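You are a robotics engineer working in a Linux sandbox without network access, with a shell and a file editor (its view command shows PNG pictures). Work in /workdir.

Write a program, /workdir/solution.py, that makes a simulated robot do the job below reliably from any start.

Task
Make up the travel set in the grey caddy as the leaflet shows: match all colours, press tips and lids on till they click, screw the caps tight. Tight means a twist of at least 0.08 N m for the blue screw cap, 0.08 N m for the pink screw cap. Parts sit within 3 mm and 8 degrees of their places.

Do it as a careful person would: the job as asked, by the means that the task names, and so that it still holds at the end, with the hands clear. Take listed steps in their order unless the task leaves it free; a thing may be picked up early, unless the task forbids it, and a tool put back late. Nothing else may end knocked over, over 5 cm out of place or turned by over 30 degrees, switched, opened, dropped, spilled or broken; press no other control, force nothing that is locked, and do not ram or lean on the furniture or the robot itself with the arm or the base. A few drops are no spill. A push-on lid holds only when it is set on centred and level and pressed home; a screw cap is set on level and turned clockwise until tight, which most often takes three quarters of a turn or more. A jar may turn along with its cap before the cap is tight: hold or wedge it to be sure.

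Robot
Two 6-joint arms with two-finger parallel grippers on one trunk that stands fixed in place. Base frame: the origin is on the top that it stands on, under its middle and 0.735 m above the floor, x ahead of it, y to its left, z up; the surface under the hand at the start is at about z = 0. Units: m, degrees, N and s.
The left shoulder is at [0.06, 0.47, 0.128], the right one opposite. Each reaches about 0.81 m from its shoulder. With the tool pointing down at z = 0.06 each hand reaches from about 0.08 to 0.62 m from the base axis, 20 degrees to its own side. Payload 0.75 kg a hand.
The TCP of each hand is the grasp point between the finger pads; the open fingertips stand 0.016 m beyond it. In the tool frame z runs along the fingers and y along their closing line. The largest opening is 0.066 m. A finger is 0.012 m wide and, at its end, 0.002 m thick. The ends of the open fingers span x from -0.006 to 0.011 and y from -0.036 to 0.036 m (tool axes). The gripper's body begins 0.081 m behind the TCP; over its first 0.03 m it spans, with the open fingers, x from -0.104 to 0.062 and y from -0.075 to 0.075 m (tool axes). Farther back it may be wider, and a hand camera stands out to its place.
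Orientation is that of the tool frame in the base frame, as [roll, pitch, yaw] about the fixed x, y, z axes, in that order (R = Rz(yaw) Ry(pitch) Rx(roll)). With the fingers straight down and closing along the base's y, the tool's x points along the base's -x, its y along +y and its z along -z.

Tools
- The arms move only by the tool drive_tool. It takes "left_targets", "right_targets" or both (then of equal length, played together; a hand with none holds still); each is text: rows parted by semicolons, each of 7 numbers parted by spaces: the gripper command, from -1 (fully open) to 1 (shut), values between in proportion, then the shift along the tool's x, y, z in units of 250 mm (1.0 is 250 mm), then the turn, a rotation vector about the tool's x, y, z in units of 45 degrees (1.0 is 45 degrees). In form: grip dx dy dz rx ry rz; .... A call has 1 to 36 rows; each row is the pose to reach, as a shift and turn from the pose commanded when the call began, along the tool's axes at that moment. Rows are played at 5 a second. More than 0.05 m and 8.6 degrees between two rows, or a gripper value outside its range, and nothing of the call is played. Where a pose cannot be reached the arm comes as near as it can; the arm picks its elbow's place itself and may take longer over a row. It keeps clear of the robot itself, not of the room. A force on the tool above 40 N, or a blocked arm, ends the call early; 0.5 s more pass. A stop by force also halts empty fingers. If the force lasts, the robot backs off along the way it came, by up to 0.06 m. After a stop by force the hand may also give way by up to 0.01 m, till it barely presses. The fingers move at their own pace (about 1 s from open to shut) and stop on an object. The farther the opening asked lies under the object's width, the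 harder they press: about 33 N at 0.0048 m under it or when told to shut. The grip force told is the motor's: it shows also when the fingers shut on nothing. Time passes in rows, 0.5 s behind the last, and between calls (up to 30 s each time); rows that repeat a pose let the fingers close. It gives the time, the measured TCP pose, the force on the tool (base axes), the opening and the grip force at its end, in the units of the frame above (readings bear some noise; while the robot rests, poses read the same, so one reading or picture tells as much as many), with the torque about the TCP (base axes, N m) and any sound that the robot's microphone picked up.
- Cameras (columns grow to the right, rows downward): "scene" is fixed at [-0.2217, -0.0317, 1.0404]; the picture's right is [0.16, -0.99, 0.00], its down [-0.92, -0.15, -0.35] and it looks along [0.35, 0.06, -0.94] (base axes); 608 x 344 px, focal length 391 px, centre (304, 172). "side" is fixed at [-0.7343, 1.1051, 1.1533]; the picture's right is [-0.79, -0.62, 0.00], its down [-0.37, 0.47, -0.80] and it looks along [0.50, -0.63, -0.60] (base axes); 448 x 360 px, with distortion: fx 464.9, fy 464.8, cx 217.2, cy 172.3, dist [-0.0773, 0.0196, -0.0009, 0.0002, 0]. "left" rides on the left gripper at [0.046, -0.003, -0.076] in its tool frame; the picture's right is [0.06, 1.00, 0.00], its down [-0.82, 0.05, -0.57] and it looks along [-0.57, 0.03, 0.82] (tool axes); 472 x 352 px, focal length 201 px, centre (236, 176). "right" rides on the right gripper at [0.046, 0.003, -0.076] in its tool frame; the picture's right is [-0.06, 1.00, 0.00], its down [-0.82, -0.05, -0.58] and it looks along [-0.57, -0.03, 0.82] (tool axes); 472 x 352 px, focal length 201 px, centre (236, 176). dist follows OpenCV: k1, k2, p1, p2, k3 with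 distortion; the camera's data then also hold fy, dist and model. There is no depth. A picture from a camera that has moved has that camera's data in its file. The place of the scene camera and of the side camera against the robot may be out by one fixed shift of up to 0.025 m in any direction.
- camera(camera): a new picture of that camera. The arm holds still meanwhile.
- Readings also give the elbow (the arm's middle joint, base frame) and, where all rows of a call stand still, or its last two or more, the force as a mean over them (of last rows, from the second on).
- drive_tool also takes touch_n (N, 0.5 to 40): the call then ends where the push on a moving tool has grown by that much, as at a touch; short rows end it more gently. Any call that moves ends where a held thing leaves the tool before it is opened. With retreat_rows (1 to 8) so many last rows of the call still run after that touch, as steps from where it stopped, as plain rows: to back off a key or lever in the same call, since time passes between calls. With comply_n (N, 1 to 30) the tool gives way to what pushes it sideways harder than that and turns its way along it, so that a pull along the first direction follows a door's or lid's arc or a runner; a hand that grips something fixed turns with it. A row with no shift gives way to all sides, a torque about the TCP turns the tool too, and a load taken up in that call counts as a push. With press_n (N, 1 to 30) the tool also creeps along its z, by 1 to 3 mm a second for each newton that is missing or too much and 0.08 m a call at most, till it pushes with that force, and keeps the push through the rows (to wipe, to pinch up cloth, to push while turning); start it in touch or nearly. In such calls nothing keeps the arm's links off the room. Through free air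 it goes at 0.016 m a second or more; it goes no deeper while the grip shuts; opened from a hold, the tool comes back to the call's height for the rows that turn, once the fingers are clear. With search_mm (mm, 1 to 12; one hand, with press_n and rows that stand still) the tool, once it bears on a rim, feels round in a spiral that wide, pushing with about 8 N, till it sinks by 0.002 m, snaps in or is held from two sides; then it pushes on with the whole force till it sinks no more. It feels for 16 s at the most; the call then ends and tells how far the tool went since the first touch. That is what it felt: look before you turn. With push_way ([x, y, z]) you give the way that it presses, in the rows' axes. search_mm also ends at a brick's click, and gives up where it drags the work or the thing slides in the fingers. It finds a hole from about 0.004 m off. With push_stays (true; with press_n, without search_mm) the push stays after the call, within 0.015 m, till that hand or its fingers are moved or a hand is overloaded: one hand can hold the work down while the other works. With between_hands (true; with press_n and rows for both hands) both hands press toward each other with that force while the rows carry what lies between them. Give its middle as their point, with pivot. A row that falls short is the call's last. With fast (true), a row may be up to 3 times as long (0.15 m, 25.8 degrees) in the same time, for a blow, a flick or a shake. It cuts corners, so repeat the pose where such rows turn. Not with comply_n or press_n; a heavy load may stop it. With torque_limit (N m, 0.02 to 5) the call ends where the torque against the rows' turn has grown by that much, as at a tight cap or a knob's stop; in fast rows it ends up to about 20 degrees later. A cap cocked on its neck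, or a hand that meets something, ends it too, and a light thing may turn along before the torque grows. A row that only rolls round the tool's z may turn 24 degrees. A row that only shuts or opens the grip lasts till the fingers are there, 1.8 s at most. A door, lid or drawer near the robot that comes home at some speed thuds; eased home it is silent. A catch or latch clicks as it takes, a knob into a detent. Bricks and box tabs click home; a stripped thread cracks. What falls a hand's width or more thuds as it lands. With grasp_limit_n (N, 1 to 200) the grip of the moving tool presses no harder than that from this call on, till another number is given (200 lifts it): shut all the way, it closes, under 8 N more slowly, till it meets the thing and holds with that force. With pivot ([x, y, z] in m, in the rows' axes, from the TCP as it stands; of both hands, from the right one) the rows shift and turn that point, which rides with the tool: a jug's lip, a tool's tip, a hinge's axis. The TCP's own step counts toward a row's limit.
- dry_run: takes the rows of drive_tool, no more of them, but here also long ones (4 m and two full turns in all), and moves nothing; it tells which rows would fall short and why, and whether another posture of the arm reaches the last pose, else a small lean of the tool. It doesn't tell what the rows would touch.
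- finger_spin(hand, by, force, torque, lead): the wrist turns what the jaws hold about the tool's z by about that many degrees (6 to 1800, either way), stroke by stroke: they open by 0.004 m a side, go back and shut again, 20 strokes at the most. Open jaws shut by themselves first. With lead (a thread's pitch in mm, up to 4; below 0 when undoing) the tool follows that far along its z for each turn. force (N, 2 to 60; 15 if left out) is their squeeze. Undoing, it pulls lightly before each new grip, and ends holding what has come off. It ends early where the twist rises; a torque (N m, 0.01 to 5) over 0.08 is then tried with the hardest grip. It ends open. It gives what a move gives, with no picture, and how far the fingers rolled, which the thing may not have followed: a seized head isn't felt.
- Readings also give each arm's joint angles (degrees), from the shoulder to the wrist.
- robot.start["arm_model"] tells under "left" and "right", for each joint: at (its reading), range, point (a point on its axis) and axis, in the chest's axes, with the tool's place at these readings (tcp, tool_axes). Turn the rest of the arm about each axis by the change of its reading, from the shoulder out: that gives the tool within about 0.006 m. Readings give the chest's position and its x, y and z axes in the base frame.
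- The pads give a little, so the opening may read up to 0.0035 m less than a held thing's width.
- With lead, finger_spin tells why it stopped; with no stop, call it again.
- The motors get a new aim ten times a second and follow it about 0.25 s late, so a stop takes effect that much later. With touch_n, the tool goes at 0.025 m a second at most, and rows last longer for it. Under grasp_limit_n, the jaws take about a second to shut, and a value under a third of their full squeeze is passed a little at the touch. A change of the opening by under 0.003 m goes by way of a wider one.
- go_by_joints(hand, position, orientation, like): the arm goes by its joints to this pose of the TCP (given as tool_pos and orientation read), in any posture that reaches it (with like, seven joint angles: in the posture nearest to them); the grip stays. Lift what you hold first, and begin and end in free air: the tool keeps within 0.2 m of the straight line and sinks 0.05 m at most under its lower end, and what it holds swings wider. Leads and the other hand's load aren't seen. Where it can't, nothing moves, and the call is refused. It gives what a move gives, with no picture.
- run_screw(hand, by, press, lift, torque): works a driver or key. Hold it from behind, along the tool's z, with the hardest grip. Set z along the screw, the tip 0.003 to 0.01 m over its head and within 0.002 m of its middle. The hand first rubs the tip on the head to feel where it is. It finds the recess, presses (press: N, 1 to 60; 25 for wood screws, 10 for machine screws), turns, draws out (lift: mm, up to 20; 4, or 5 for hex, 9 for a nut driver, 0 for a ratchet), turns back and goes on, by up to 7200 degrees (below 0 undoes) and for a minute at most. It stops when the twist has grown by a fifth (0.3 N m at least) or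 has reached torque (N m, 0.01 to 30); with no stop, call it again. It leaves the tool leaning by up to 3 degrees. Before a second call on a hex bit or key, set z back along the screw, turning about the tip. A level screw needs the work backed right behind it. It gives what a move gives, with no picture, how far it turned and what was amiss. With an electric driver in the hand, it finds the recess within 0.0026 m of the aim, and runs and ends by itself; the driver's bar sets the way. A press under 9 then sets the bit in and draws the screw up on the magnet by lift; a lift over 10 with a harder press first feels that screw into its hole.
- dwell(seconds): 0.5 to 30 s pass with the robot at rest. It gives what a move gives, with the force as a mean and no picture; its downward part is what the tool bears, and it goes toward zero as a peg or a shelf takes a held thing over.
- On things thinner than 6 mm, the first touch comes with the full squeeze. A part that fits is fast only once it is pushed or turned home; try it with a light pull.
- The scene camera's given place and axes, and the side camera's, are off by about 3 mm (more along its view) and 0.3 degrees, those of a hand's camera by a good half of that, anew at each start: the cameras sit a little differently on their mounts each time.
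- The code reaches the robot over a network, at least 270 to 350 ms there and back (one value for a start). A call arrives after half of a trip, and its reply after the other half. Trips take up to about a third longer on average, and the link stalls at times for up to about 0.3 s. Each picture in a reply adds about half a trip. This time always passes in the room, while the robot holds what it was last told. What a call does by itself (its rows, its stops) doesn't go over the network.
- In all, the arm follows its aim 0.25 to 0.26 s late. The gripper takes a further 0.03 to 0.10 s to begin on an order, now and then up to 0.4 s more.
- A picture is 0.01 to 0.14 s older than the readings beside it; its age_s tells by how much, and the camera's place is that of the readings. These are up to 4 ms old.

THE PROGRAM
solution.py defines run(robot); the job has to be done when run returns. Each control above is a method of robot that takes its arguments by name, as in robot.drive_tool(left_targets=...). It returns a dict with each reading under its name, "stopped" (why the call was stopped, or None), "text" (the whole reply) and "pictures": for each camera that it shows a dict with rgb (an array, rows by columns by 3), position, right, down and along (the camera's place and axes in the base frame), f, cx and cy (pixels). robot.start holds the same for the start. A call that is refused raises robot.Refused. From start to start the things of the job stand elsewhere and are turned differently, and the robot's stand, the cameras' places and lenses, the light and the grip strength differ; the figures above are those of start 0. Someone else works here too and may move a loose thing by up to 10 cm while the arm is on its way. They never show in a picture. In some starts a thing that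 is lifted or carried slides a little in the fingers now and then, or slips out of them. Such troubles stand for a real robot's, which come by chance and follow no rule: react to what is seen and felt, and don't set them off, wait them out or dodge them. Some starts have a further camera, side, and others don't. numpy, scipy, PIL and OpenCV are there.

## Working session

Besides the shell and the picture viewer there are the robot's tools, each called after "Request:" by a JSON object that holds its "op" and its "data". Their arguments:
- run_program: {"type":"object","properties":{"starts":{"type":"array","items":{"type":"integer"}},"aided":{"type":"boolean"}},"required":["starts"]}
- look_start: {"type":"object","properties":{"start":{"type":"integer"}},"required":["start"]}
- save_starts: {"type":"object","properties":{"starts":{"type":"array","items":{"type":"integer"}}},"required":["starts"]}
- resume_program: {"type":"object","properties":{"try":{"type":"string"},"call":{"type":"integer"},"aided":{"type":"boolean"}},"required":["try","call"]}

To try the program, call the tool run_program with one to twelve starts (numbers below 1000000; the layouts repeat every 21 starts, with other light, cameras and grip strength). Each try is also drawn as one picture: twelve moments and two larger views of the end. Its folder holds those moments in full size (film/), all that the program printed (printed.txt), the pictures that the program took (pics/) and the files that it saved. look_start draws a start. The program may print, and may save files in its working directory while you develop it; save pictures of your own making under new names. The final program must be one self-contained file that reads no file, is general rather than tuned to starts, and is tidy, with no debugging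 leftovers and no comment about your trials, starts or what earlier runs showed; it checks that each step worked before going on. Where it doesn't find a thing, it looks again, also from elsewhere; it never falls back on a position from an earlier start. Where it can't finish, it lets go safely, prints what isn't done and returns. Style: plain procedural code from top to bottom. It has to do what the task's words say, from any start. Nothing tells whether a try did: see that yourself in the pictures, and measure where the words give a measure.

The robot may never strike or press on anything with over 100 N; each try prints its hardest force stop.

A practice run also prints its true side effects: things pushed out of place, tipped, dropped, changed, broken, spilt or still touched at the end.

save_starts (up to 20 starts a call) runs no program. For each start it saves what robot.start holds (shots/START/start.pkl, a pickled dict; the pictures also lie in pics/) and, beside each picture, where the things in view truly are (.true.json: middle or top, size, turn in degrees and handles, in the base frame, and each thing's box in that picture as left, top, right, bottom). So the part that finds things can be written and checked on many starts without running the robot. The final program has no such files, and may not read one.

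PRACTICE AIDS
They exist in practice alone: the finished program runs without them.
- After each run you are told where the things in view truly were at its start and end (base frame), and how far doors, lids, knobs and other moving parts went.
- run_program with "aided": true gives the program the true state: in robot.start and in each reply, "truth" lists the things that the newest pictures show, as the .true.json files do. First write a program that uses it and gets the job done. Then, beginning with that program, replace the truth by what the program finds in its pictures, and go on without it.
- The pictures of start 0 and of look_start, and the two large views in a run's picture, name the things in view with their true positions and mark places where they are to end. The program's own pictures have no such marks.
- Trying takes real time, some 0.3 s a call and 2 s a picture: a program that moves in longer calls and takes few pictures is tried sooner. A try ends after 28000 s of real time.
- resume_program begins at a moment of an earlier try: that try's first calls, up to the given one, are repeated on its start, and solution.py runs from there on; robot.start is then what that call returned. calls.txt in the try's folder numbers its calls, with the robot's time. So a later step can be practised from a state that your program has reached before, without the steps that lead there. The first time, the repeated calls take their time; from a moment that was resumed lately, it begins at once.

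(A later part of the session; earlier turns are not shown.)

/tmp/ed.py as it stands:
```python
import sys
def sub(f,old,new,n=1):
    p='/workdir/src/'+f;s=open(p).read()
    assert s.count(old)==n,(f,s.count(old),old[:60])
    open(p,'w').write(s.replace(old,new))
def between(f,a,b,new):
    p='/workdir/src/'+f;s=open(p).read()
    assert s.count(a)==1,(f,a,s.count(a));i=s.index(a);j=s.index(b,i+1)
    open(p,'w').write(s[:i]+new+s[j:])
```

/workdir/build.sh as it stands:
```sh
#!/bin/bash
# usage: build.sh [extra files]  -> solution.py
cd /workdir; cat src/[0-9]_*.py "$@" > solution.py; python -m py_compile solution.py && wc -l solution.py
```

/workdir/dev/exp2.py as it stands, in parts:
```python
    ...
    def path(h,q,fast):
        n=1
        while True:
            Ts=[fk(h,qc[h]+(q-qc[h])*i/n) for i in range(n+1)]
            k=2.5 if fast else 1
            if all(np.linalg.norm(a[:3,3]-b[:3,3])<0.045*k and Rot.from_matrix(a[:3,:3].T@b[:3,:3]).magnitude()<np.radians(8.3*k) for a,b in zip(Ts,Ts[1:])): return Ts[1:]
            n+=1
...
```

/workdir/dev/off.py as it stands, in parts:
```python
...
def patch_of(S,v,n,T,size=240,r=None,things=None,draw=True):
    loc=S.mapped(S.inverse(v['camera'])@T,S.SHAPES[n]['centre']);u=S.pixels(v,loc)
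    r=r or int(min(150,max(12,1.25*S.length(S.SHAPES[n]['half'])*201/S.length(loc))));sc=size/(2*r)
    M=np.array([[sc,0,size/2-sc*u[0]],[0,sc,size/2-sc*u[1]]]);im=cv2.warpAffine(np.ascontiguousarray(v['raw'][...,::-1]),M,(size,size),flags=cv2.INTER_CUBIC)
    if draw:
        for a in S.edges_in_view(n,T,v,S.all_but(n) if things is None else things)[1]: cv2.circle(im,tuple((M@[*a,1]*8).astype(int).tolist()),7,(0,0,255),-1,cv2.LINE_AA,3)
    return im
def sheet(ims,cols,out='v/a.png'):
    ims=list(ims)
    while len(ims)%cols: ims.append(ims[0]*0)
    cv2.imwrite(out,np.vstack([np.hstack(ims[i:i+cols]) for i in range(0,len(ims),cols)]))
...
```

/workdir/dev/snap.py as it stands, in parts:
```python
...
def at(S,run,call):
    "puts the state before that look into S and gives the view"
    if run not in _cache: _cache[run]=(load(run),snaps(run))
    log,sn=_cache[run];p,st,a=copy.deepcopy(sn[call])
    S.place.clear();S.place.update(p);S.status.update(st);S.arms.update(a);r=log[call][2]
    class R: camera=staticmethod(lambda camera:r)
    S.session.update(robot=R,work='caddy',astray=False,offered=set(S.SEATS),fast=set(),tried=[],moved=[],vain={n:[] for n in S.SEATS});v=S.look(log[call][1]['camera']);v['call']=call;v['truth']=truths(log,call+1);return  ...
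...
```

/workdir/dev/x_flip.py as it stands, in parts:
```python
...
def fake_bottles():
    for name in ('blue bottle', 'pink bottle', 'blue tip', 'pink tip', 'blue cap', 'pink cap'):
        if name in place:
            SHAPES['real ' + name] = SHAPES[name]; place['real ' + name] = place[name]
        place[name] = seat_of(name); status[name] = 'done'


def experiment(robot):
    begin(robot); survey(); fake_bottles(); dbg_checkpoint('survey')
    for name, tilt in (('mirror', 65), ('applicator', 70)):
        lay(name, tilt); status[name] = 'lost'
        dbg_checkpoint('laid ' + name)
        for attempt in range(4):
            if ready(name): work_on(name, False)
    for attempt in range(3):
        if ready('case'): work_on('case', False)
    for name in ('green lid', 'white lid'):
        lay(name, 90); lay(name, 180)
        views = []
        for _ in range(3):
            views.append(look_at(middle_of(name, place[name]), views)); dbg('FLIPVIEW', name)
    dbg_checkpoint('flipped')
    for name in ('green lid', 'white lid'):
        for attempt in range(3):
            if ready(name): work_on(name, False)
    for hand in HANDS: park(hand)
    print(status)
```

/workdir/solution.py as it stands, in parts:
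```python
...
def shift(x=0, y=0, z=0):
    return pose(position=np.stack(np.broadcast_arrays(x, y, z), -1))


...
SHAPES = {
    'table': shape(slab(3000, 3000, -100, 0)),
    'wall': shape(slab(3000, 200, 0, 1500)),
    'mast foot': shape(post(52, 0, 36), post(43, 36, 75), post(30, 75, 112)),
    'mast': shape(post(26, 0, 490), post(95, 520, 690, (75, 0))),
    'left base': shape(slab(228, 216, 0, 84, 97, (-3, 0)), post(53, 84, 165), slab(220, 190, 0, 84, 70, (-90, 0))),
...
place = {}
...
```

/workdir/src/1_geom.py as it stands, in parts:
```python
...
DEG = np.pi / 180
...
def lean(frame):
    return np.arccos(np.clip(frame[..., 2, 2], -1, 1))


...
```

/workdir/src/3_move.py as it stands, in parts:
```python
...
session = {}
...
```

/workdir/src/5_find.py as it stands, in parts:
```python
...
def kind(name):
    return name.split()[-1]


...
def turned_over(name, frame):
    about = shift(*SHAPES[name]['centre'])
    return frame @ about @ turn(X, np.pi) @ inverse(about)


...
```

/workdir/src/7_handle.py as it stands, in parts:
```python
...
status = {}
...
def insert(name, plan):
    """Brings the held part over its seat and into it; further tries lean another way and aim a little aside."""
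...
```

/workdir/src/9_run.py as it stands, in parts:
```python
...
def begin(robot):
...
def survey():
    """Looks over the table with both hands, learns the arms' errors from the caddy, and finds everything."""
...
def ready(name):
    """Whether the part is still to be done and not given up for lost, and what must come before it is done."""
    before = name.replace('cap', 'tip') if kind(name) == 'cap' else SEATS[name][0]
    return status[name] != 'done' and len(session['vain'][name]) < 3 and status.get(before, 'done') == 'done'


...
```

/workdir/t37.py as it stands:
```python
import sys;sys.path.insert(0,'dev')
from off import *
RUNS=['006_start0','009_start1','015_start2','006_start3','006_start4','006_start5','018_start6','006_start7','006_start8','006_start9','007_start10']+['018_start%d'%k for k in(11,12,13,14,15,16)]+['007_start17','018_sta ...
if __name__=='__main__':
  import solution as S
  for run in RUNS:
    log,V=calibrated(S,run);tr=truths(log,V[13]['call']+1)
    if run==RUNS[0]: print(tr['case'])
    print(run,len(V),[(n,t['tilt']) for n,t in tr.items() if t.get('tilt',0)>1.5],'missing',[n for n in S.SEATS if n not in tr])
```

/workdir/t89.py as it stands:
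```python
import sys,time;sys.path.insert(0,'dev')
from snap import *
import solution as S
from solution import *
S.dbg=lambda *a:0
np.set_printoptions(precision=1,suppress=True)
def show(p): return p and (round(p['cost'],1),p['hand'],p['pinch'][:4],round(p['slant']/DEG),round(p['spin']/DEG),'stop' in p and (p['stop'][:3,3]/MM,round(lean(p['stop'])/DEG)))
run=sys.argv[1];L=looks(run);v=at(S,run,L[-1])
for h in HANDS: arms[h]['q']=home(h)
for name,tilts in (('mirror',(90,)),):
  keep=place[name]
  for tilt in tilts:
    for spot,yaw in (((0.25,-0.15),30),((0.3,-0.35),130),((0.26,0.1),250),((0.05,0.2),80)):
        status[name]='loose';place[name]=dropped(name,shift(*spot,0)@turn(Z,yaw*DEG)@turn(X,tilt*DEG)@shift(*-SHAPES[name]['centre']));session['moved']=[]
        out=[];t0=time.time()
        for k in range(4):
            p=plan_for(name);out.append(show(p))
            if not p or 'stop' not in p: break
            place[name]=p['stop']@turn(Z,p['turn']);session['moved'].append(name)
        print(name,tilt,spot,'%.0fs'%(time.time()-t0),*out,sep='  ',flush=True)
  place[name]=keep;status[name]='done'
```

```bash
cd /workdir && export OMP_NUM_THREADS=1 OPENBLAS_NUM_THREADS=1; sleep 60; cat /tmp/a.txt; (timeout 500 python t89.py 023_start5 > /tmp/b.txt 2>&1 &) ; timeout 500 python t89.py 023_start18; sleep 20; cat /tmp/b.txt
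```

```text
mirror  90  (0.25, -0.15)  60s  (np.float64(34.5), 'right', (0, 38, -1, 48), -96, 90, (array([   0., -151.,    2.]), 90))  (np.float64(38.5), 'right', (0, 38, -1, 48), -96, 90, (array([   0., -151.,    2.]), 90))  (np.float64(42.5), 'right', (0, 38, -1, 48), 84, 270, (array([190.1,  -7.3,   2. ]), 90))  (np.float64(46.5), 'right', (0, 38, -1, 48), 84, 270, (array([190.1,  -7.3,   2. ]), 90))
mirror  90  (0.25, -0.15)  15s  (np.float64(9.1), 'right', (0, 38, -1, 48), -60, 270, False)
mirror  90  (0.3, -0.35)  8s  (np.float64(10.7), 'right', (0, 38, -1, 48), 72, 90, False)
mirror  90  (0.26, 0.1)  9s  (np.float64(8.7), 'left', (0, 38, -1, 48), -36, 270, False)
mirror  90  (0.05, 0.2)  26s  (np.float64(34.5), 'left', (0, 38, -1, 48), 84, 270, (array([331.4, 425. ,   2. ]), 90))  (np.float64(38.5), 'left', (0, 38, -1, 48), -96, 90, (array([345.1, 305.5,   2. ]), 90))  (np.float64(42.5), 'left', (0, 38, -1, 48), -96, 90, (array([345.1, 305.5,   2. ]), 90))  (np.float64(46.5), 'left', (0, 38, -1, 48), -96, 90, (array([345.1, 305.5,   2. ]), 90))
mirror  90  (0.25, -0.15)  18s  (np.float64(10.8), 'right', (0, 38, -1, 48), -84, 90, (array([ 368.6, -355. ,    2. ]), 90))  (np.float64(6.3), 'right', (0, 38, -1, 48), 72, 90, False)
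mirror  90  (0.3, -0.35)  10s  (np.float64(7.6), 'right', (0, 38, -1, 48), 72, 90, False)
mirror  90  (0.26, 0.1)  11s  (np.float64(7.7), 'left', (0, 38, -1, 48), -36, 270, False)
mirror  90  (0.05, 0.2)  16s  (np.float64(34.5), 'left', (0, 38, -1, 48), -96, 90, (array([345.1, 305.5,   2. ]), 90))  (np.float64(20.0), 'left', (0, 38, -1, 48), -72, 90, (array([249.9,  12.7,   2. ]), 90))  (np.float64(8.8), 'right', (0, 38, -1, 48), 72, 90, False)
```

```bash
cd /workdir && export OMP_NUM_THREADS=1 OPENBLAS_NUM_THREADS=1 && python - <<'E'
import sys;sys.path.insert(0,'/tmp')
from ed import *
sub('9_run.py',"""    return status[name] != 'done' and len(session['vain'][name]) < 3 and status.get(before, 'done') == 'done'
""","""    given_up = len(session['vain'][name]) >= 3 or session['moved'].count(name) >= 8
    return status[name] != 'done' and not given_up and status.get(before, 'done') == 'done'
""")
sub('9_run.py',"not given up for lost, and","not given up, and")
E
./build.sh dev/rec.py dev/aid.py; grep -n "RUNS" t37.py | head -3; (timeout 560 python t39.py 0 2 4 6 8 10 12 14 16 18 > /tmp/a.txt 2>&1 &) ; timeout 560 python t39.py 1 3 5 7 9 11 13 15 17 19; sleep 10; cat /tmp/a.txt
```

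```text
2384 solution.py
3:RUNS=['006_start0','009_start1','015_start2','006_start3','006_start4','006_start5','018_start6','006_start7','006_start8','006_start9','007_start10']+['018_start%d'%k for k in(11,12,13,14,15,16)]+['007_start17','018_start18','018_start19']
6:  for run in RUNS:
8:    if run==RUNS[0]: print(tr['case'])
1 009_start1 2.4s 9.3s
   !! green lid views 9 filled 0.89 share 0.82 count 200 err [-0.1  0.  -0.3] tilt 180/0 yaw 0
3 006_start3 2.4s 9.2s
   !! green lid views 9 filled 0.69 share 0.87 count 232 err [-0.  -0.1 -0.2] tilt 180/0 yaw 0
5 006_start5 2.4s 8.4s
      blue cap views 13 filled 0.40 share 0.85 count 415 err [0.4 1.  0.5] tilt 90/91 yaw 0
   !! green lid views 7 filled 0.87 share 0.89 count 113 err [ 0.  -0.4  1.1] tilt 180/0 yaw 0
7 006_start7 2.3s 10.3s

9 006_start9 2.2s 8.7s

11 018_start11 2.4s 9.4s
   !! green lid views 7 filled 0.92 share 0.88 count 93 err [ 2.4 -2.3  1.1] tilt 180/0 yaw 0
13 018_start13 2.2s 7.8s
   !! green lid views 9 filled 0.87 share 0.74 count 189 err [-0.4  0.3 -0.1] tilt 180/0 yaw 0
15 018_start15 2.1s 9.3s
   !! green lid views 7 filled 0.79 share 0.87 count 129 err [-4.3 -1.1  1.5] tilt 15/0 yaw 0
17 007_start17 2.2s 10.1s
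   !! green lid views 6 filled 0.82 share 0.83 count 117 err [ 0.3 -0.2  0.4] tilt 180/0 yaw 0
19 018_start19 2.1s 9.0s
   !! green lid views 8 filled 0.65 share 0.85 count 172 err [-0.3  0.5  0.5] tilt 180/0 yaw 0
0 006_start0 2.5s 11.3s
   !! green lid views 6 filled 0.81 share 0.88 count 80 err [-1.4  0.2  0.8] tilt 180/0 yaw 0
2 015_start2 2.4s 9.1s
   !! green lid views 7 filled 0.84 share 0.85 count 85 err [-0.5 -0.4  1. ] tilt 180/0 yaw 0
   !! white lid views 6 filled 0.76 share 0.51 count 51 err [-0.6  0.5 10.7] tilt 90/0 yaw 0
4 006_start4 2.4s 10.2s
   !! green lid views 7 filled 0.69 share 0.87 count 98 err [0.4 0.1 1.6] tilt 180/0 yaw 0
6 018_start6 2.3s 8.5s

8 006_start8 2.5s 9.0s
   !! green lid views 8 filled 0.77 share 0.88 count 187 err [-1.1 -0.4 -0. ] tilt 180/0 yaw 0
10 007_start10 2.4s 8.7s
   !! green lid views 6 filled 0.88 share 0.83 count 129 err [5.3 0.4 0.8] tilt 180/0 yaw 0
12 018_start12 2.2s 7.8s
   !! green lid views 2 filled 0.93 share 0.78 count 49 err [ 2.4  1.6 -0.7] tilt 180/0 yaw 0
14 018_start14 2.1s 8.7s

16 018_start16 2.1s 10.8s
      white lid views 8 filled 0.38 share 0.89 count 302 err [-0.5  0.2  0.8] tilt 0/0 yaw 0
18 018_start18 2.1s 6.9s
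   !! blue bottle views 3 filled 0.80 share 0.73 count 52 err [-2.4  1.5  0.9] tilt 0/0 yaw -9
   !! pink tip views 8 filled 0.87 share 0.55 count 83 err [ 1.6 -0.1  1.1] tilt 104/90 yaw 0
      green lid views 9 filled 0.86 share 0.56 count 130 err [-0.1 -0.9 -0. ] tilt 0/0 yaw 0
      white lid views 8 filled 0.32 share 0.82 count 263 err [-1.2 -0.6  1. ] tilt 0/0 yaw 0
```

```bash
cd /workdir && export OMP_NUM_THREADS=1 OPENBLAS_NUM_THREADS=1 && python - <<'E'
s=open('dev/x_flip.py').read()
s=s.replace("def experiment(robot):\n    begin(robot); survey(); fake_bottles()","""_keep_flip = [False]
_real_fit_loose = fit_loose
def fit_loose(name, expected, views, reaches):
    if kind(name) == 'lid' and not _keep_flip[0] and lean(expected) > 120 * DEG:
        expected = turned_over(name, expected)
    return _real_fit_loose(name, expected, views, reaches)


def experiment(robot):
    begin(robot); survey(); fake_bottles(); _keep_flip[0] = True""")
open('dev/x_flip.py','w').write(s)
E
./build.sh dev/rec.py dev/aid.py dev/x_flip.py; cat dev/rec.py | head -70
```

```text
2445 solution.py


# ======== development only
import pickle as _pickle, time as _time, traceback as _tb
_out = []
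_snap = {}
def _fmt(x):
    if isinstance(x, np.ndarray): return '[' + ' '.join('%.1f' % v for v in (x.ravel() if x.ndim < 2 else np.r_[x[:3, 3] * 1000, lean(x) / DEG])) + ']'
    if isinstance(x, float): return '%.2f' % x
    if isinstance(x, dict): return ' '.join('%s=%s' % (k, _fmt(v)) for k, v in x.items())
    if isinstance(x, (tuple, list)): return '(' + ' '.join(map(_fmt, x)) + ')'
    return str(x)
def dbg(*a):
    s = ' '.join(map(_fmt, a))
    if _out:
        print('[%d %.0f]' % (len(_out[1]) - 1, _out[2][0]), s, file=_out[0], flush=True)
    else:
        print(s)
def _slim(r):
    r = dict(r)
    if r.get('pictures'):
        r['pictures'] = {k: {a: b for a, b in p.items() if a != 'rgb'} for k, p in r['pictures'].items()}
    return r
class _Rec:
    def __init__(s, robot):
        s.r = robot; s.start = robot.start; s.Refused = robot.Refused
    def __getattr__(s, name):
        def call(**k):
            try:
                r = getattr(s.r, name)(**k)
            except s.r.Refused as e:
                dbg('REFUSED', name, str(e)[:300]); _out[3].append((len(_out[1]), name, str(e))); raise
            _out[1].append((name, k, _slim(r)))
            if name == 'camera':
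                _snap[len(_out[1]) - 1] = _pickle.loads(_pickle.dumps((place, status, arms)))
            _out[2][0] = r.get('t', _out[2][0])
            extra = [l for l in r['text'].split('\n') if l and not l.startswith(('left_', 'right_', 'chest', 't:', 'stops so far', 'right joints', 'left joints'))]
            if name != 'camera' and (extra or r['stopped']) and not (name == 'dry_run' and 'short' not in r['text']):
                dbg('   >', name, ' | '.join(extra)[:400])
            return r
        return call
_job = run
def run(robot):
    _out[:] = [open('dbg.txt', 'w'), [('start', {}, dict(robot.start))], [0.0], []]
    t0, c0 = _time.time(), _time.process_time()
    try:
        (globals().get('experiment') or _job)(_Rec(robot))
    except Exception:
        dbg(_tb.format_exc()); print(_tb.format_exc()[-600:])
    dbg('real %.0f cpu %.0f' % (_time.time() - t0, _time.process_time() - c0))
    _pickle.dump(_snap, open('snap.pkl', 'wb'))
    _pickle.dump((_out[1], _out[3]), open('log.pkl', 'wb'))
```

Request:
{"op": "run_program", "data": {"starts": [43,45,47,49,53,56], "aided": true}}

```text
start 43: the program ran to its end; ended at 1725 s after 1002 calls; force stops 0; side effects: none; picture: runs/024_start43/film.png
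truly, at the start (base frame, m): travel caddy middle [0.14, -0.04, 0.014], turned -90.0 degrees; blue dropper bottle middle [0.23, 0.122, 0.041], turned 161.0 degrees; pink dropper bottle middle [-0.036, 0.183, 0.033], turned -28.0 degrees; flat lens case middle [0.023, -0.208, 0.012], turned -138.0 degrees; pocket mirror middle [0.214, -0.271, 0.037], turned -79.0 degrees; lens applicator middle [0.205, 0.175, 0.038], turned -90.0 degrees; blue dropper tip middle [0.168, 0.222, 0.02], turned -150.0 degrees; blue screw cap middle [0.173, 0.102, 0.024], turned 53.0 degrees; pink dropper tip middle [0.05, 0.331, 0.012], turned 135.0 degrees; pink screw cap middle [0.211, 0.254, 0.024], turned -35.0 degrees; white press lid middle [-0.004, -0.35, 0.006], turned 178.0 degrees; green press lid middle [0.237, 0.002, 0.006], turned 152.0 degrees; travel set leaflet middle [0.382, -0.03, 0.133], turned -91.0 degrees; first travel set parts board middle [0.14, 0.175, 0.01], turned -90.0 degrees; second travel set parts board middle [0.149, -0.284, 0.011], turned -79.0 degrees
truly, at the end (base frame, m): travel caddy middle [0.141, -0.038, 0.014], turned -91.0 degrees; blue dropper bottle middle [0.23, 0.123, 0.041], turned 161.0 degrees; pink dropper bottle middle [-0.036, 0.183, 0.033], turned -28.0 degrees; flat lens case middle [0.116, -0.009, 0.03], turned -91.0 degrees; pocket mirror middle [0.34, -0.358, 0.002], turned 0.0 degrees; lens applicator middle [0.117, -0.089, 0.038], turned 157.0 degrees; blue dropper tip middle [0.168, 0.223, 0.02], turned -149.0 degrees; blue screw cap middle [0.173, 0.103, 0.024], turned 53.0 degrees; pink dropper tip middle [0.05, 0.331, 0.012], turned 135.0 degrees; pink screw cap middle [0.211, 0.255, 0.024], turned -35.0 degrees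; white press lid middle [0.341, -0.358, 0.019], turned -179.0 degrees; green press lid middle [0.0, -0.177, 0.015], turned -99.0 degrees; second travel set parts board middle [0.149, -0.284, 0.011], turned -79.0 degrees; first travel set parts board middle [0.14, 0.176, 0.01], turned -90.0 degrees; travel set leaflet middle [0.382, -0.029, 0.133], turned -91.0 degrees
mirror: the mirror is not to be seen
mirror: no hand can take the mirror
mirror: the mirror is not to be seen
mirror: the mirror is not to be seen
green lid: the green lid does not go in
green lid: the green lid does not go in
green lid: the green lid does not go in
white lid: the white lid is not to be seen
{'blue bottle': 'done', 'pink bottle': 'done', 'blue tip': 'done', 'pink tip': 'done', 'blue cap': 'done', 'pink cap': 'done', 'case': 'done', 'green lid': 'loose', 'white lid': 'lost', 'mirror': 'lost', 'applicator': 'done'}

start 45: the program ran to its end; ended at 1871 s after 1049 calls; force stops 0; side effects: none; picture: runs/024_start45/film.png
truly, at the start (base frame, m): travel caddy middle [0.188, -0.048, 0.014], turned 102.0 degrees; blue dropper bottle middle [0.309, 0.238, 0.033], turned -150.0 degrees; pink dropper bottle middle [0.205, 0.135, 0.041], turned -153.0 degrees; flat lens case middle [0.015, -0.224, 0.013], turned 31.0 degrees; pocket mirror middle [0.206, -0.245, 0.037], turned -90.0 degrees; lens applicator middle [0.205, 0.175, 0.038], turned -90.0 degrees; blue dropper tip middle [0.168, 0.286, 0.012], turned 87.0 degrees; blue screw cap middle [0.086, 0.336, 0.016], turned 75.0 degrees; pink dropper tip middle [0.218, 0.296, 0.012], turned -39.0 degrees; pink screw cap middle [0.061, 0.242, 0.024], turned 101.0 degrees; white press lid middle [0.378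, -0.32, 0.006], turned 58.0 degrees; green press lid middle [0.112, -0.189, 0.014], turned 116.0 degrees; travel set leaflet middle [0.37, -0.04, 0.133], turned -90.0 degrees; first travel set parts board middle [0.14, 0.175, 0.01], turned -90.0 degrees; second travel set parts board middle [0.14, -0.245, 0.011], turned -90.0 degrees
truly, at the end (base frame, m): travel caddy middle [0.188, -0.047, 0.014], turned 102.0 degrees; blue dropper bottle middle [0.309, 0.238, 0.033], turned -150.0 degrees; pink dropper bottle middle [0.204, 0.135, 0.041], turned -153.0 degrees; flat lens case middle [0.22, -0.069, 0.03], turned 102.0 degrees; pocket mirror middle [0.369, -0.424, 0.002], turned 40.0 degrees; lens applicator middle [0.2, 0.01, 0.038], turned 2.0 degrees; blue dropper tip middle [0.168, 0.286, 0.012], turned 87.0 degrees; blue screw cap middle [0.086, 0.336, 0.016], turned 75.0 degrees; pink dropper tip middle [0.218, 0.296, 0.012], turned -39.0 degrees; pink screw cap middle [0.06, 0.242, 0.024], turned 101.0 degrees; white press lid middle [0.343, -0.361, 0.015], turned -180.0 degrees; green press lid middle [0.148, -0.24, 0.014], turned 12.0 degrees; second travel set parts board middle [0.139, -0.245, 0.011], turned -90.0 degrees; first travel set parts board middle [0.139, 0.175, 0.01], turned -90.0 degrees; travel set leaflet middle [0.37, -0.04, 0.133], turned -90.0 degrees
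mirror: the mirror is not to be seen
mirror: the mirror is not to be seen
mirror: no hand can take the mirror
mirror: the mirror is not to be seen
green lid: the green lid does not go in
green lid: the green lid does not go in
green lid: the green lid does not go in
white lid: no hand can take the white lid
white lid: the white lid is not to be seen
{'blue bottle': 'done', 'pink bottle': 'done', 'blue tip': 'done', 'pink tip': 'done', 'blue cap': 'done', 'pink cap': 'done', 'case': 'done', 'green lid': 'loose', 'white lid': 'lost', 'mirror': 'lost', 'applicator': 'done'}

start 47: the program ran to its end; ended at 1109 s after 643 calls; force stops 0; side effects: none; picture: runs/024_start47/film.png
truly, at the start (base frame, m): travel caddy middle [0.15, -0.051, 0.014], turned -90.0 degrees; blue dropper bottle middle [-0.055, 0.095, 0.033], turned 166.0 degrees; pink dropper bottle middle [0.094, 0.333, 0.033], turned -19.0 degrees; flat lens case middle [0.165, -0.343, 0.015], turned -28.0 degrees; pocket mirror middle [0.215, -0.249, 0.037], turned -89.0 degrees; lens applicator middle [0.205, 0.175, 0.038], turned -90.0 degrees; blue dropper tip middle [0.235, 0.042, 0.006], turned 9.0 degrees; blue screw cap middle [0.184, 0.056, 0.011], turned -179.0 degrees; pink dropper tip middle [0.239, 0.145, 0.02], turned -19.0 degrees; pink screw cap middle [0.22, 0.238, 0.024], turned -142.0 degrees; white press lid middle [0.246, -0.025, 0.006], turned 162.0 degrees; green press lid middle [-0.052, -0.241, 0.006], turned -61.0 degrees; travel set leaflet middle [0.391, -0.017, 0.133], turned -93.0 degrees; first travel set parts board middle [0.14, 0.175, 0.01], turned -90.0 degrees; second travel set parts board middle [0.149, -0.249, 0.011], turned -89.0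 degrees
truly, at the end (base frame, m): travel caddy middle [0.152, -0.054, 0.014], turned -88.0 degrees; blue dropper bottle middle [-0.055, 0.095, 0.033], turned 166.0 degrees; pink dropper bottle middle [0.094, 0.333, 0.033], turned -19.0 degrees; flat lens case middle [0.125, -0.027, 0.031], turned -88.0 degrees; pocket mirror middle [0.34, -0.359, 0.002], turned 0.0 degrees; lens applicator middle [0.129, -0.108, 0.038], turned -154.0 degrees; blue dropper tip middle [0.235, 0.042, 0.006], turned 9.0 degrees; blue screw cap middle [0.184, 0.056, 0.011], turned -179.0 degrees; pink dropper tip middle [0.239, 0.144, 0.02], turned -20.0 degrees; pink screw cap middle [0.22, 0.237, 0.024], turned -142.0 degrees; white press lid middle [0.125, -0.009, 0.037], turned -160.0 degrees; green press lid middle [0.125, -0.045, 0.038], turned 81.0 degrees; second travel set parts board middle [0.149, -0.249, 0.011], turned -89.0 degrees; first travel set parts board middle [0.14, 0.175, 0.01], turned -90.0 degrees; travel set leaflet middle [0.391, -0.017, 0.133], turned -93.0 degrees
mirror: the mirror is not to be seen
mirror: the mirror is not to be seen
mirror: the mirror is not to be seen
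{'blue bottle': 'done', 'pink bottle': 'done', 'blue tip': 'done', 'pink tip': 'done', 'blue cap': 'done', 'pink cap': 'done', 'case': 'done', 'green lid': 'done', 'white lid': 'done', 'mirror': 'lost', 'applicator': 'done'}

start 49: the program ran to its end; ended at 1049 s after 635 calls; force stops 0; side effects: none; picture: runs/024_start49/film.png
truly, at the start (base frame, m): travel caddy middle [0.133, -0.044, 0.014], turned -94.0 degrees; blue dropper bottle middle [-0.036, 0.159, 0.033], turned -34.0 degrees; pink dropper bottle middle [0.225, 0.366, 0.033], turned 15.0 degrees; flat lens case middle [0.037, -0.222, 0.016], turned -30.0 degrees; pocket mirror middle [0.206, -0.245, 0.037], turned -90.0 degrees; lens applicator middle [0.205, 0.175, 0.038], turned -90.0 degrees; blue dropper tip middle [0.194, 0.047, 0.006], turned 13.0 degrees; blue screw cap middle [0.155, 0.346, 0.016], turned 39.0 degrees; pink dropper tip middle [0.248, -0.007, 0.012], turned -105.0 degrees; pink screw cap middle [0.273, 0.244, 0.011], turned 90.0 degrees; white press lid middle [0.235, -0.062, 0.006], turned -81.0 degrees; green press lid middle [-0.004, -0.113, 0.006], turned 142.0 degrees; travel set leaflet middle [0.39, 0.005, 0.133], turned -91.0 degrees; first travel set parts board middle [0.14, 0.175, 0.01], turned -90.0 degrees; second travel set parts board middle [0.14, -0.245, 0.011], turned -90.0 degrees
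truly, at the end (base frame, m): travel caddy middle [0.134, -0.045, 0.014], turned -94.0 degrees; blue dropper bottle middle [-0.036, 0.159, 0.033], turned -34.0 degrees; pink dropper bottle middle [0.225, 0.366, 0.033], turned 15.0 degrees; flat lens case middle [0.11, -0.015, 0.031], turned -94.0 degrees; pocket mirror middle [0.324, -0.319, 0.002], turned 1.0 degrees; lens applicator middle [0.107, -0.096, 0.038], turned 120.0 degrees; blue dropper tip middle [0.194, 0.048, 0.006], turned 16.0 degrees; blue screw cap middle [0.155, 0.346, 0.016], turned 39.0 degrees; pink dropper tip middle [0.248, -0.007, 0.012], turned -105.0 degrees; pink screw cap middle [0.273, 0.244, 0.011], turned 90.0 degrees; white press lid middle [0.111, 0.003, 0.037], turned 155.0 degrees; green press lid middle [0.109, -0.033, 0.037], turned 144.0 degrees; second travel set parts board middle [0.139, -0.245, 0.011], turned -90.0 degrees; first travel set parts board middle [0.14, 0.175, 0.01], turned -90.0 degrees; travel set leaflet middle [0.39, 0.005, 0.133], turned -91.0 degrees
mirror: the mirror is not where it was
mirror: things near the mirror have moved
mirror: the mirror is not to be seen
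mirror: the mirror is not to be seen
{'blue bottle': 'done', 'pink bottle': 'done', 'blue tip': 'done', 'pink tip': 'done', 'blue cap': 'done', 'pink cap': 'done', 'case': 'done', 'green lid': 'done', 'white lid': 'done', 'mirror': 'lost', 'applicator': 'done'}

start 53: the program ran to its end; ended at 1940 s after 1055 calls; force stops 0; side effects: none; picture: runs/024_start53/film.png
truly, at the start (base frame, m): travel caddy middle [0.127, -0.051, 0.014], turned -95.0 degrees; blue dropper bottle middle [0.223, 0.102, 0.041], turned -163.0 degrees; pink dropper bottle middle [-0.038, 0.123, 0.033], turned -176.0 degrees; flat lens case middle [0.019, -0.192, 0.014], turned 152.0 degrees; pocket mirror middle [0.206, -0.245, 0.037], turned -90.0 degrees; lens applicator middle [0.205, 0.175, 0.038], turned -90.0 degrees; blue dropper tip middle [0.216, 0.141, 0.02], turned 103.0 degrees; blue screw cap middle [0.156, 0.224, 0.024], turned -152.0 degrees; pink dropper tip middle [0.082, 0.293, 0.012], turned 120.0 degrees; pink screw cap middle [0.247, 0.329, 0.016], turned 116.0 degrees; white press lid middle [0.148, -0.299, 0.014], turned 68.0 degrees; green press lid middle [-0.054, -0.232, 0.006], turned -80.0 degrees; travel set leaflet middle [0.364, 0.018, 0.133], turned -91.0 degrees; first travel set parts board middle [0.14, 0.175, 0.01], turned -90.0 degrees; second travel set parts board middle [0.14, -0.245, 0.011], turned -90.0 degrees
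truly, at the end (base frame, m): travel caddy middle [0.129, -0.055, 0.014], turned -98.0 degrees; blue dropper bottle middle [0.224, 0.103, 0.041], turned -163.0 degrees; pink dropper bottle middle [-0.038, 0.123, 0.033], turned -176.0 degrees; flat lens case middle [0.107, -0.023, 0.03], turned -98.0 degrees; pocket mirror middle [0.147, -0.109, 0.039], turned 83.0 degrees; lens applicator middle [0.368, 0.333, 0.006], turned -61.0 degrees; blue dropper tip middle [0.217, 0.142, 0.02], turned 103.0 degrees; blue screw cap middle [0.156, 0.225, 0.024], turned -152.0 degrees; pink dropper tip middle [0.082, 0.293, 0.012], turned 120.0 degrees; pink screw cap middle [0.247, 0.329, 0.016], turned 116.0 degrees; white press lid middle [0.136, -0.244, 0.023], turned -121.0 degrees; green press lid middle [0.312, -0.299, 0.006], turned 84.0 degrees; second travel set parts board middle [0.14, -0.245, 0.011], turned -90.0 degrees; first travel set parts board middle [0.14, 0.175, 0.01], turned -90.0 degrees; travel set leaflet middle [0.364, 0.018, 0.133], turned -91.0 degrees
mirror: the mirror is not to be seen
green lid: the green lid does not go in
green lid: the green lid does not go in
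green lid: the green lid does not go in
white lid: the white lid is not to be seen
{'blue bottle': 'done', 'pink bottle': 'done', 'blue tip': 'done', 'pink tip': 'done', 'blue cap': 'done', 'pink cap': 'done', 'case': 'done', 'green lid': 'loose', 'white lid': 'lost', 'mirror': 'done', 'applicator': 'loose'}

start 56: the program ran to its end; ended at 1571 s after 874 calls; force stops 0; side effects: none; picture: runs/024_start56/film.png
truly, at the start (base frame, m): travel caddy middle [0.167, -0.079, 0.014], turned 1.0 degrees; blue dropper bottle middle [0.205, 0.214, 0.041], turned -120.0 degrees; pink dropper bottle middle [0.076, 0.257, 0.041], turned 119.0 degrees; flat lens case middle [0.205, -0.318, 0.017], turned 87.0 degrees; pocket mirror middle [0.207, -0.24, 0.037], turned -91.0 degrees; lens applicator middle [0.205, 0.175, 0.038], turned -90.0 degrees; blue dropper tip middle [0.266, 0.251, 0.006], turned -35.0 degrees; blue screw cap middle [-0.055, 0.075, 0.016], turned -117.0 degrees; pink dropper tip middle [0.14, 0.301, 0.012], turned -13.0 degrees; pink screw cap middle [0.243, 0.041, 0.016], turned -165.0 degrees; white press lid middle [0.155, 0.045, 0.006], turned 161.0 degrees; green press lid middle [0.0, -0.116, 0.006], turned 158.0 degrees; travel set leaflet middle [0.386, -0.005, 0.133], turned -86.0 degrees; second travel set parts board middle [0.141, -0.239, 0.011], turned -91.0 degrees; first travel set parts board middle [0.14, 0.175, 0.01], turned -90.0 degrees
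truly, at the end (base frame, m): travel caddy middle [0.167, -0.081, 0.014], turned 2.0 degrees; blue dropper bottle middle [0.205, 0.213, 0.041], turned -120.0 degrees; pink dropper bottle middle [0.076, 0.257, 0.041], turned 119.0 degrees; flat lens case middle [0.138, -0.108, 0.031], turned 2.0 degrees; pocket mirror middle [0.345, -0.349, 0.002], turned -1.0 degrees; lens applicator middle [0.22, -0.103, 0.038], turned -82.0 degrees; blue dropper tip middle [0.266, 0.251, 0.006], turned -35.0 degrees; blue screw cap middle [-0.055, 0.075, 0.016], turned -117.0 degrees; pink dropper tip middle [0.14, 0.301, 0.012], turned -13.0 degrees; pink screw cap middle [0.243, 0.041, 0.016], turned -165.0 degrees; white press lid middle [0.329, 0.365, 0.015], turned -21.0 degrees; green press lid middle [0.156, -0.107, 0.037], turned 97.0 degrees; second travel set parts board middle [0.141, -0.239, 0.011], turned -91.0 degrees; first travel set parts board middle [0.14, 0.174, 0.01], turned -90.0 degrees; travel set leaflet middle [0.386, -0.005, 0.133], turned -86.0 degrees
mirror: the mirror is not to be seen
mirror: no hand can take the mirror
mirror: the mirror is not to be seen
mirror: the mirror is not to be seen
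applicator: the fingers do not get round the applicator
white lid: no hand can take the white lid
white lid: no hand can take the white lid
white lid: the white lid is not to be seen
{'blue bottle': 'done', 'pink bottle': 'done', 'blue tip': 'done', 'pink tip': 'done', 'blue cap': 'done', 'pink cap': 'done', 'case': 'done', 'green lid': 'done', 'white lid': 'lost', 'mirror': 'lost', 'applicator': 'done'}
```

```bash
cd /workdir && f=runs/024_start47/dbg.txt; grep "TROUBLE\|PLAN\|LAID\|CHECKP\|hunt\|FLIP" $f | cut -c1-210 | head -60; cat t57.py
```

```text
[48 69] CHECKPOINT survey call 48
[48 69] PLAN mirror cost=5.84 hand=right slant=0.42 spin=4.71 opening=0.07 release=0.06 turn=0.00 stop=[340.0 -333.7 1.8 65.0] (0 38 -1 48) from [215.1 -249.7 35.8] 1.06
[75 128] LAID mirror 65
[75 128] CHECKPOINT laid mirror call 75
[78 132]   hunt mirror [340.0 -360.0 14.1] ([158.0 -363.3 29.0] 0.72 0.21 42.93 1)
[81 136]   hunt mirror [158.0 -363.3 29.0] ([369.2 -252.1 28.9] 0.03 0.22 2.42 2)
[84 140]   hunt mirror [158.0 -363.3 29.0] ([376.8 -234.9 28.7] 0.12 0.24 8.73 3)
[87 145]   hunt mirror [340.0 -360.0 14.1] ([376.8 -234.9 28.7] 0.12 0.24 8.73 3)
[90 149]   hunt mirror [340.0 -360.0 14.1] ([376.8 -234.9 28.7] 0.12 0.24 8.73 3)
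[93 154]   hunt mirror [360.0 -425.0 0.0] ([331.0 -230.3 33.7] 0.18 0.34 35.19 5)
[96 158]   hunt mirror [360.0 -255.0 0.0] ([377.1 -224.3 32.0] 0.42 0.59 33.15 4)
[99 163]   hunt mirror [377.1 -224.3 32.0] ([377.1 -224.3 32.0] 0.42 0.59 33.15 4)
[102 171]   hunt mirror [377.1 -224.3 32.0] ([358.8 -223.4 32.4] 0.32 0.69 32.32 5)
[105 176]   hunt mirror [180.0 -425.0 0.0] ([367.5 -227.0 27.7] 0.43 0.65 73.49 6)
[108 181]   hunt mirror [180.0 -255.0 0.0] ([367.5 -227.0 27.7] 0.43 0.65 73.49 6)
[111 185]   hunt mirror [360.0 -85.0 0.0] ([367.5 -227.0 27.7] 0.43 0.65 73.49 6)
[114 190]   hunt mirror [180.0 -85.0 0.0] ([367.5 -227.0 27.7] 0.43 0.65 73.49 6)
[117 196]   hunt mirror [0.0 -425.0 0.0] ([366.7 -227.0 27.9] 0.39 0.59 80.63 7)
[120 201]   hunt mirror [0.0 -255.0 0.0] ([336.6 -233.1 34.0] 0.20 0.60 104.28 10)
[123 205]   hunt mirror [0.0 -85.0 0.0] ([367.5 -226.3 27.6] 0.28 0.55 56.39 8)
[127 215]   hunt mirror [360.0 85.0 0.0] ([367.5 -226.3 27.6] 0.28 0.55 56.39 8)
[130 220]   hunt mirror [180.0 85.0 0.0] ([367.5 -226.3 27.6] 0.28 0.55 56.39 8)
[133 225]   hunt mirror [0.0 85.0 0.0] ([367.5 -226.3 27.6] 0.28 0.55 56.39 8)
[136 232]   hunt mirror [360.0 255.0 0.0] ([367.5 -226.3 27.6] 0.28 0.55 56.39 8)
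[139 240]   hunt mirror [180.0 255.0 0.0] ([367.5 -226.3 27.6] 0.28 0.55 56.39 8)
[142 244]   hunt mirror [0.0 255.0 0.0] ([87.1 -371.0 35.5] 0.25 0.62 8.93 15)
[145 250]   hunt mirror [360.0 425.0 0.0] ([87.1 -371.0 35.5] 0.25 0.62 8.93 15)
[148 256]   hunt mirror [180.0 425.0 0.0] ([87.5 -372.4 35.6] 0.28 0.65 7.73 16)
[153 265]   hunt mirror [0.0 425.0 0.0] ([87.5 -372.4 35.6] 0.28 0.65 7.73 16)
[153 265] TROUBLE mirror the mirror is not to be seen
[157 273]   hunt mirror [340.0 -360.0 14.1] ([221.2 -130.1 39.1] 0.77 0.60 25.64 1)
[160 278]   hunt mirror [221.2 -130.1 39.1] ([188.9 -113.6 46.0] 0.37 0.26 43.53 2)
[163 282]   hunt mirror [188.9 -113.6 46.0] ([-96.1 -195.2 29.0] 0.15 -0.63 12.45 2)
[166 287]   hunt mirror [188.9 -113.6 46.0] None
[169 292]   hunt mirror [221.2 -130.1 39.1] ([6.0 -48.3 29.7] 0.26 0.32 32.51 5)
[172 296]   hunt mirror [340.0 -360.0 14.1] ([6.0 -48.3 29.7] 0.26 0.32 32.51 5)
[175 300]   hunt mirror [340.0 -360.0 14.1] ([-0.9 -47.3 31.8] 0.39 0.66 55.36 6)
[178 306]   hunt mirror [-0.9 -47.3 31.8] ([16.8 -45.3 37.0] 0.16 0.32 23.11 7)
[181 311]   hunt mirror [-0.9 -47.3 31.8] ([395.7 -253.6 29.1] 0.10 0.11 12.69 3)
[184 317]   hunt mirror [360.0 -425.0 0.0] None
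[187 321]   hunt mirror [360.0 -255.0 0.0] ([13.3 -45.3 36.3] 0.15 0.37 29.23 10)
[190 325]   hunt mirror [180.0 -425.0 0.0] ([64.9 -367.2 36.3] 0.45 0.74 4.34 8)
[193 334]   hunt mirror [64.9 -367.2 36.3] ([13.3 -45.3 36.3] 0.15 0.37 29.23 12)
[196 339]   hunt mirror [64.9 -367.2 36.3] ([13.3 -45.3 36.3] 0.15 0.37 29.23 12)
[199 344]   hunt mirror [180.0 -255.0 0.0] ([13.3 -45.3 36.3] 0.15 0.37 29.23 12)
[202 348]   hunt mirror [360.0 -85.0 0.0] ([13.3 -45.3 36.3] 0.15 0.37 29.23 12)
[205 353]   hunt mirror [180.0 -85.0 0.0] ([13.3 -45.3 36.3] 0.15 0.37 29.23 12)
[208 360]   hunt mirror [0.0 -425.0 0.0] ([13.3 -45.3 36.3] 0.15 0.37 29.23 12)
[211 364]   hunt mirror [0.0 -255.0 0.0] ([13.3 -45.3 36.3] 0.15 0.37 29.23 12)
[214 369]   hunt mirror [0.0 -85.0 0.0] ([53.6 1.2 30.1] 0.27 0.09 25.95 13)
[218 380]   hunt mirror [360.0 85.0 0.0] ([81.1 -344.6 37.8] 0.12 0.11 64.19 17)
[221 386]   hunt mirror [180.0 85.0 0.0] ([81.1 -344.6 37.8] 0.12 0.11 64.19 18)
[224 391]   hunt mirror [0.0 85.0 0.0] ([81.1 -344.6 37.8] 0.12 0.11 64.19 18)
[227 399]   hunt mirror [360.0 255.0 0.0] ([81.0 -344.6 37.8] 0.13 0.12 71.66 19)
[230 404]   hunt mirror [180.0 255.0 0.0] ([61.8 -368.8 40.3] 0.26 0.70 13.56 19)
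[233 409]   hunt mirror [0.0 255.0 0.0] ([61.8 -368.8 40.3] 0.26 0.70 13.56 19)
[236 416]   hunt mirror [360.0 425.0 0.0] ([61.8 -368.8 40.3] 0.26 0.70 13.56 20)
[239 421]   hunt mirror [180.0 425.0 0.0] ([61.8 -368.8 40.3] 0.26 0.70 13.56 20)
[244 432]   hunt mirror [0.0 425.0 0.0] ([61.8 -368.8 40.3] 0.26 0.70 13.56 20)
[244 432] TROUBLE mirror the mirror is not to be seen
import sys;sys.path.insert(0,'dev')
from snap import *
import solution as S
S.dbg=lambda *a:0
# t57.py name run:call ... : raw and overlay crops
name=sys.argv[1];ims=[]
for a in sys.argv[2:]:
    run,c=a.split(':');run='019_start'+run if len(run)<3 else run;v=at(S,run,int(c))
    for d in (0,1):
        im=patch_of(S,v,name,S.place[name],250,draw=d);cv2.putText(im,a[-7:],(4,16),0,0.5,(0,255,255),2);ims.append(im)
sheet(ims,6)
```

```bash
cd /workdir && cat dev/snap.py && cat > t90.py <<'E'
import sys;sys.path.insert(0,'dev')
from snap import *
import solution as S
S.dbg=lambda *a:0
# t90.py name run:call ... : crops round the part's true place
name=sys.argv[1];ims=[]
for a in sys.argv[2:]:
    run,c=a.split(':');v=at(S,run,int(c))
    im=patch_of(S,v,name,S.place[name],250,draw=0);cv2.putText(im,a[-7:],(4,16),0,0.5,(0,255,255),2);ims.append(im)
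sheet(ims,6)
E
for s in 43 45 47 49 53 56; do grep "LAID\|FLIPV" runs/024_start$s/dbg.txt | tr '\n' ' '; echo; done
```

```text
"State before each look of a run: from snap.pkl, or by replaying the log through the run's own program."
import copy,importlib.util,os,pickle,sys
sys.path.insert(0,'/workdir/dev')
from off import *
def snaps(run,program='/tmp/sol_mock.py'):
    f='/workdir/runs/%s/snap.pkl'%run
    if not os.path.exists(f):
        log=load(run);refs=pickle.load(open('runs/%s/log.pkl'%run,'rb'))[1]
        spec=importlib.util.spec_from_file_location('old',program);O=importlib.util.module_from_spec(spec);spec.loader.exec_module(O)
        O.dbg=lambda *a:0;out={}
        class R:
            class Refused(Exception): pass
            start=log[0][2];k=0
            def __getattr__(s,name):
                def call(**kw):
                    if refs and refs[0][0]==s.k+1 and refs[0][1]==name: raise s.Refused(refs.pop(0)[2])
                    s.k+=1;assert log[s.k][0]==name,(s.k,name,log[s.k][0])
                    if name=='camera': out[s.k]=copy.deepcopy((O.place,O.status,O.arms))
                    return log[s.k][2]
                return call
        try: O._job(R())
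        except AssertionError as e: print('diverged',e)
        pickle.dump(out,open(f,'wb'))
    return pickle.load(open(f,'rb'))
_cache={}
def at(S,run,call):
    "puts the state before that look into S and gives the view"
    if run not in _cache: _cache[run]=(load(run),snaps(run))
    log,sn=_cache[run];p,st,a=copy.deepcopy(sn[call])
    S.place.clear();S.place.update(p);S.status.update(st);S.arms.update(a);r=log[call][2]
    class R: camera=staticmethod(lambda camera:r)
    S.session.update(robot=R,work='caddy',astray=False,offered=set(S.SEATS),fast=set(),tried=[],moved=[],vain={n:[] for n in S.SEATS});v=S.look(log[call][1]['camera']);v['call']=call;v['truth']=truths(log,call+1);return v
def looks(run):
    if run not in _cache: _cache[run]=(load(run),snaps(run))
    return sorted(_cache[run][1])
if __name__=='__main__':
    for run in sys.argv[1:]: print(run,len(snaps(run)))
[78 126] LAID mirror 65 [339 592] LAID applicator 70 [429 728] LAID green lid 90 [458 770] LAID green lid 180 [461 773] FLIPVIEW green lid [464 777] FLIPVIEW green lid [467 780] FLIPVIEW green lid [489 812] LAID white lid 90 [646 1137] LAID white lid 180 [650 1147] FLIPVIEW white lid [653 1150] FLIPVIEW white lid [656 1155] FLIPVIEW white lid 
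[74 124] LAID mirror 65 [340 602] LAID applicator 70 [431 742] LAID green lid 90 [459 783] LAID green lid 180 [462 786] FLIPVIEW green lid [465 790] FLIPVIEW green lid [468 793] FLIPVIEW green lid [491 828] LAID white lid 90 [644 1160] LAID white lid 180 [648 1169] FLIPVIEW white lid [651 1173] FLIPVIEW white lid [654 1177] FLIPVIEW white lid 
[75 128] LAID mirror 65 [341 610] LAID applicator 70 [452 790] LAID green lid 90 [474 824] LAID green lid 180 [477 827] FLIPVIEW green lid [480 832] FLIPVIEW green lid [483 836] FLIPVIEW green lid [509 880] LAID white lid 90 [530 912] LAID white lid 180 [533 915] FLIPVIEW white lid [536 919] FLIPVIEW white lid [539 923] FLIPVIEW white lid 
[76 124] LAID mirror 65 [337 597] LAID applicator 70 [448 759] LAID green lid 90 [461 778] LAID green lid 180 [464 783] FLIPVIEW green lid [467 787] FLIPVIEW green lid [470 792] FLIPVIEW green lid [492 824] LAID white lid 90 [517 858] LAID white lid 180 [520 861] FLIPVIEW white lid [523 865] FLIPVIEW white lid [526 868] FLIPVIEW white lid 
[77 128] LAID mirror 65 [259 467] LAID applicator 70 [529 886] LAID green lid 90 [536 898] LAID green lid 180 [539 903] FLIPVIEW green lid [542 907] FLIPVIEW green lid [545 911] FLIPVIEW green lid [568 946] LAID white lid 90 [713 1285] LAID white lid 180 [716 1303] FLIPVIEW white lid [719 1307] FLIPVIEW white lid [723 1314] FLIPVIEW white lid 
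[76 123] LAID mirror 65 [326 588] LAID applicator 70 [419 728] LAID green lid 90 [442 760] LAID green lid 180 [445 764] FLIPVIEW green lid [448 768] FLIPVIEW green lid [451 773] FLIPVIEW green lid [488 837] LAID white lid 90 [623 1105] LAID white lid 180 [627 1114] FLIPVIEW white lid [630 1118] FLIPVIEW white lid [633 1122] FLIPVIEW white lid 
```

```bash
cd /workdir && cat > t91.py <<'E'
import sys;sys.path.insert(0,'dev')
from snap import *
import solution as S
from solution import *
S.dbg=lambda *a:0
# t91.py name run:call ... : crops round the part's true place
name=sys.argv[1];ims=[]
for a in sys.argv[2:]:
    run,c=a.split(':');run='024_start'+run if len(run)<4 else run;v=at(S,run,int(c));tr=v['truth'];t=tr[name]
    d=np.r_[place['caddy'][:2,3]-tr['caddy']['centre'][:2],0]
    T=shift(*(t['centre']+d))@shift(*-SHAPES[name]['centre'])
    im=patch_of(S,v,name,T,250,draw=0);cv2.putText(im,'%s %.0f'%(a[-7:],t.get('tilt',0)),(4,16),0,0.5,(0,255,255),2);ims.append(im)
sheet(ims,6)
E
python t91.py mirror 47:78 47:87 47:90 47:93 47:157 47:172 43:81 43:84 43:87 45:77 45:80 45:83 49:79 49:82 49:85 56:79 56:82 56:85
```

```text
(no output)
```

View /workdir/v/a.png

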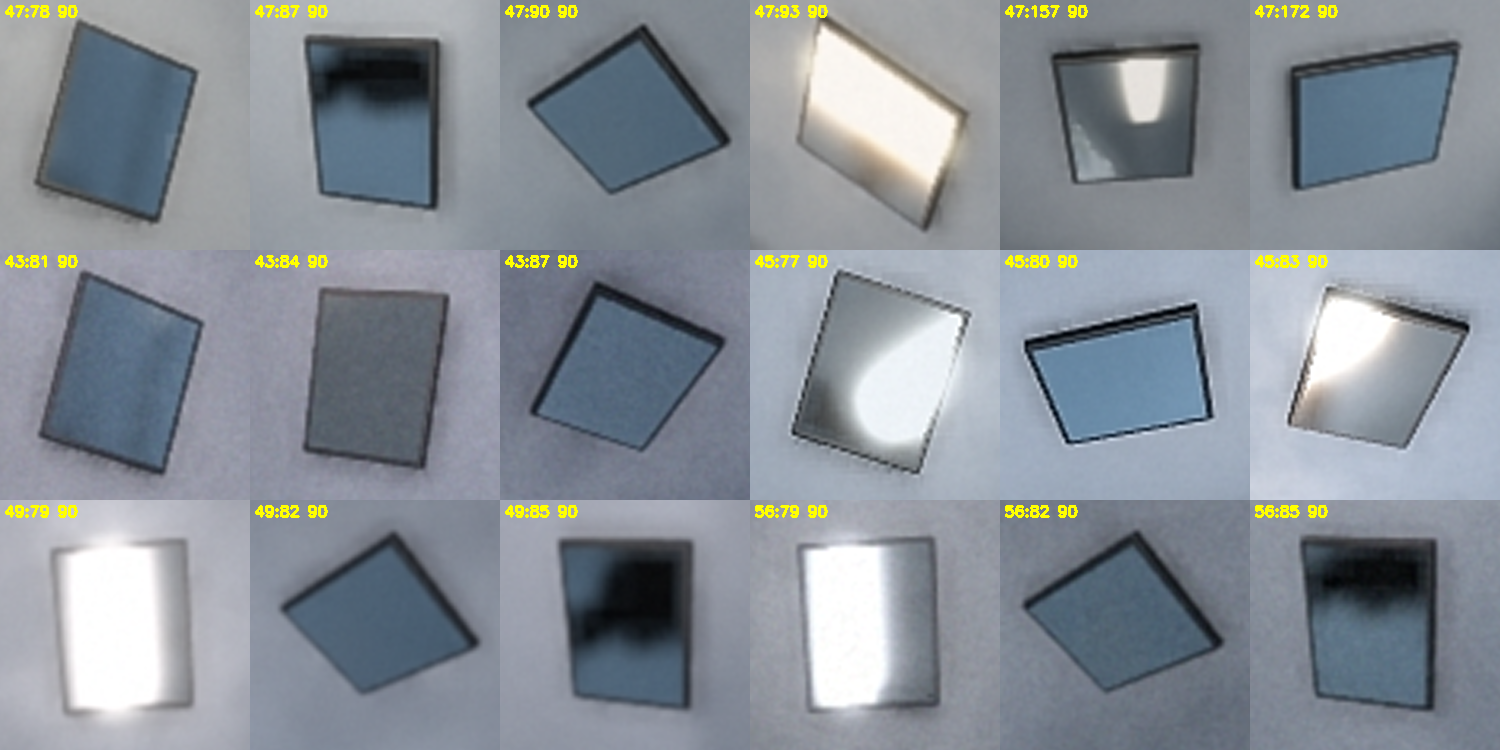

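```bash
cd /workdir && python t91.py "green lid" 43:461 43:464 43:467 45:462 45:465 45:468 47:477 47:480 47:483 49:464 49:467 49:470 53:539 53:542 53:545 56:445 56:448 56:451 && cp v/a.png v/b.png && python t91.py "white lid" 43:650 43:653 43:656 45:648 45:651 45:654 47:533 47:536 47:539 49:520 49:523 49:526 53:716 53:719 53:723 56:627 56:630 56:633 && python -c "
import cv2,numpy as np
a=np.vstack([cv2.imread('v/b.png'),cv2.imread('v/a.png')]);cv2.imwrite('v/a.png',cv2.resize(a,None,fx=0.7,fy=0.7,interpolation=cv2.INTER_AREA))"
```

```text
(no output)
```

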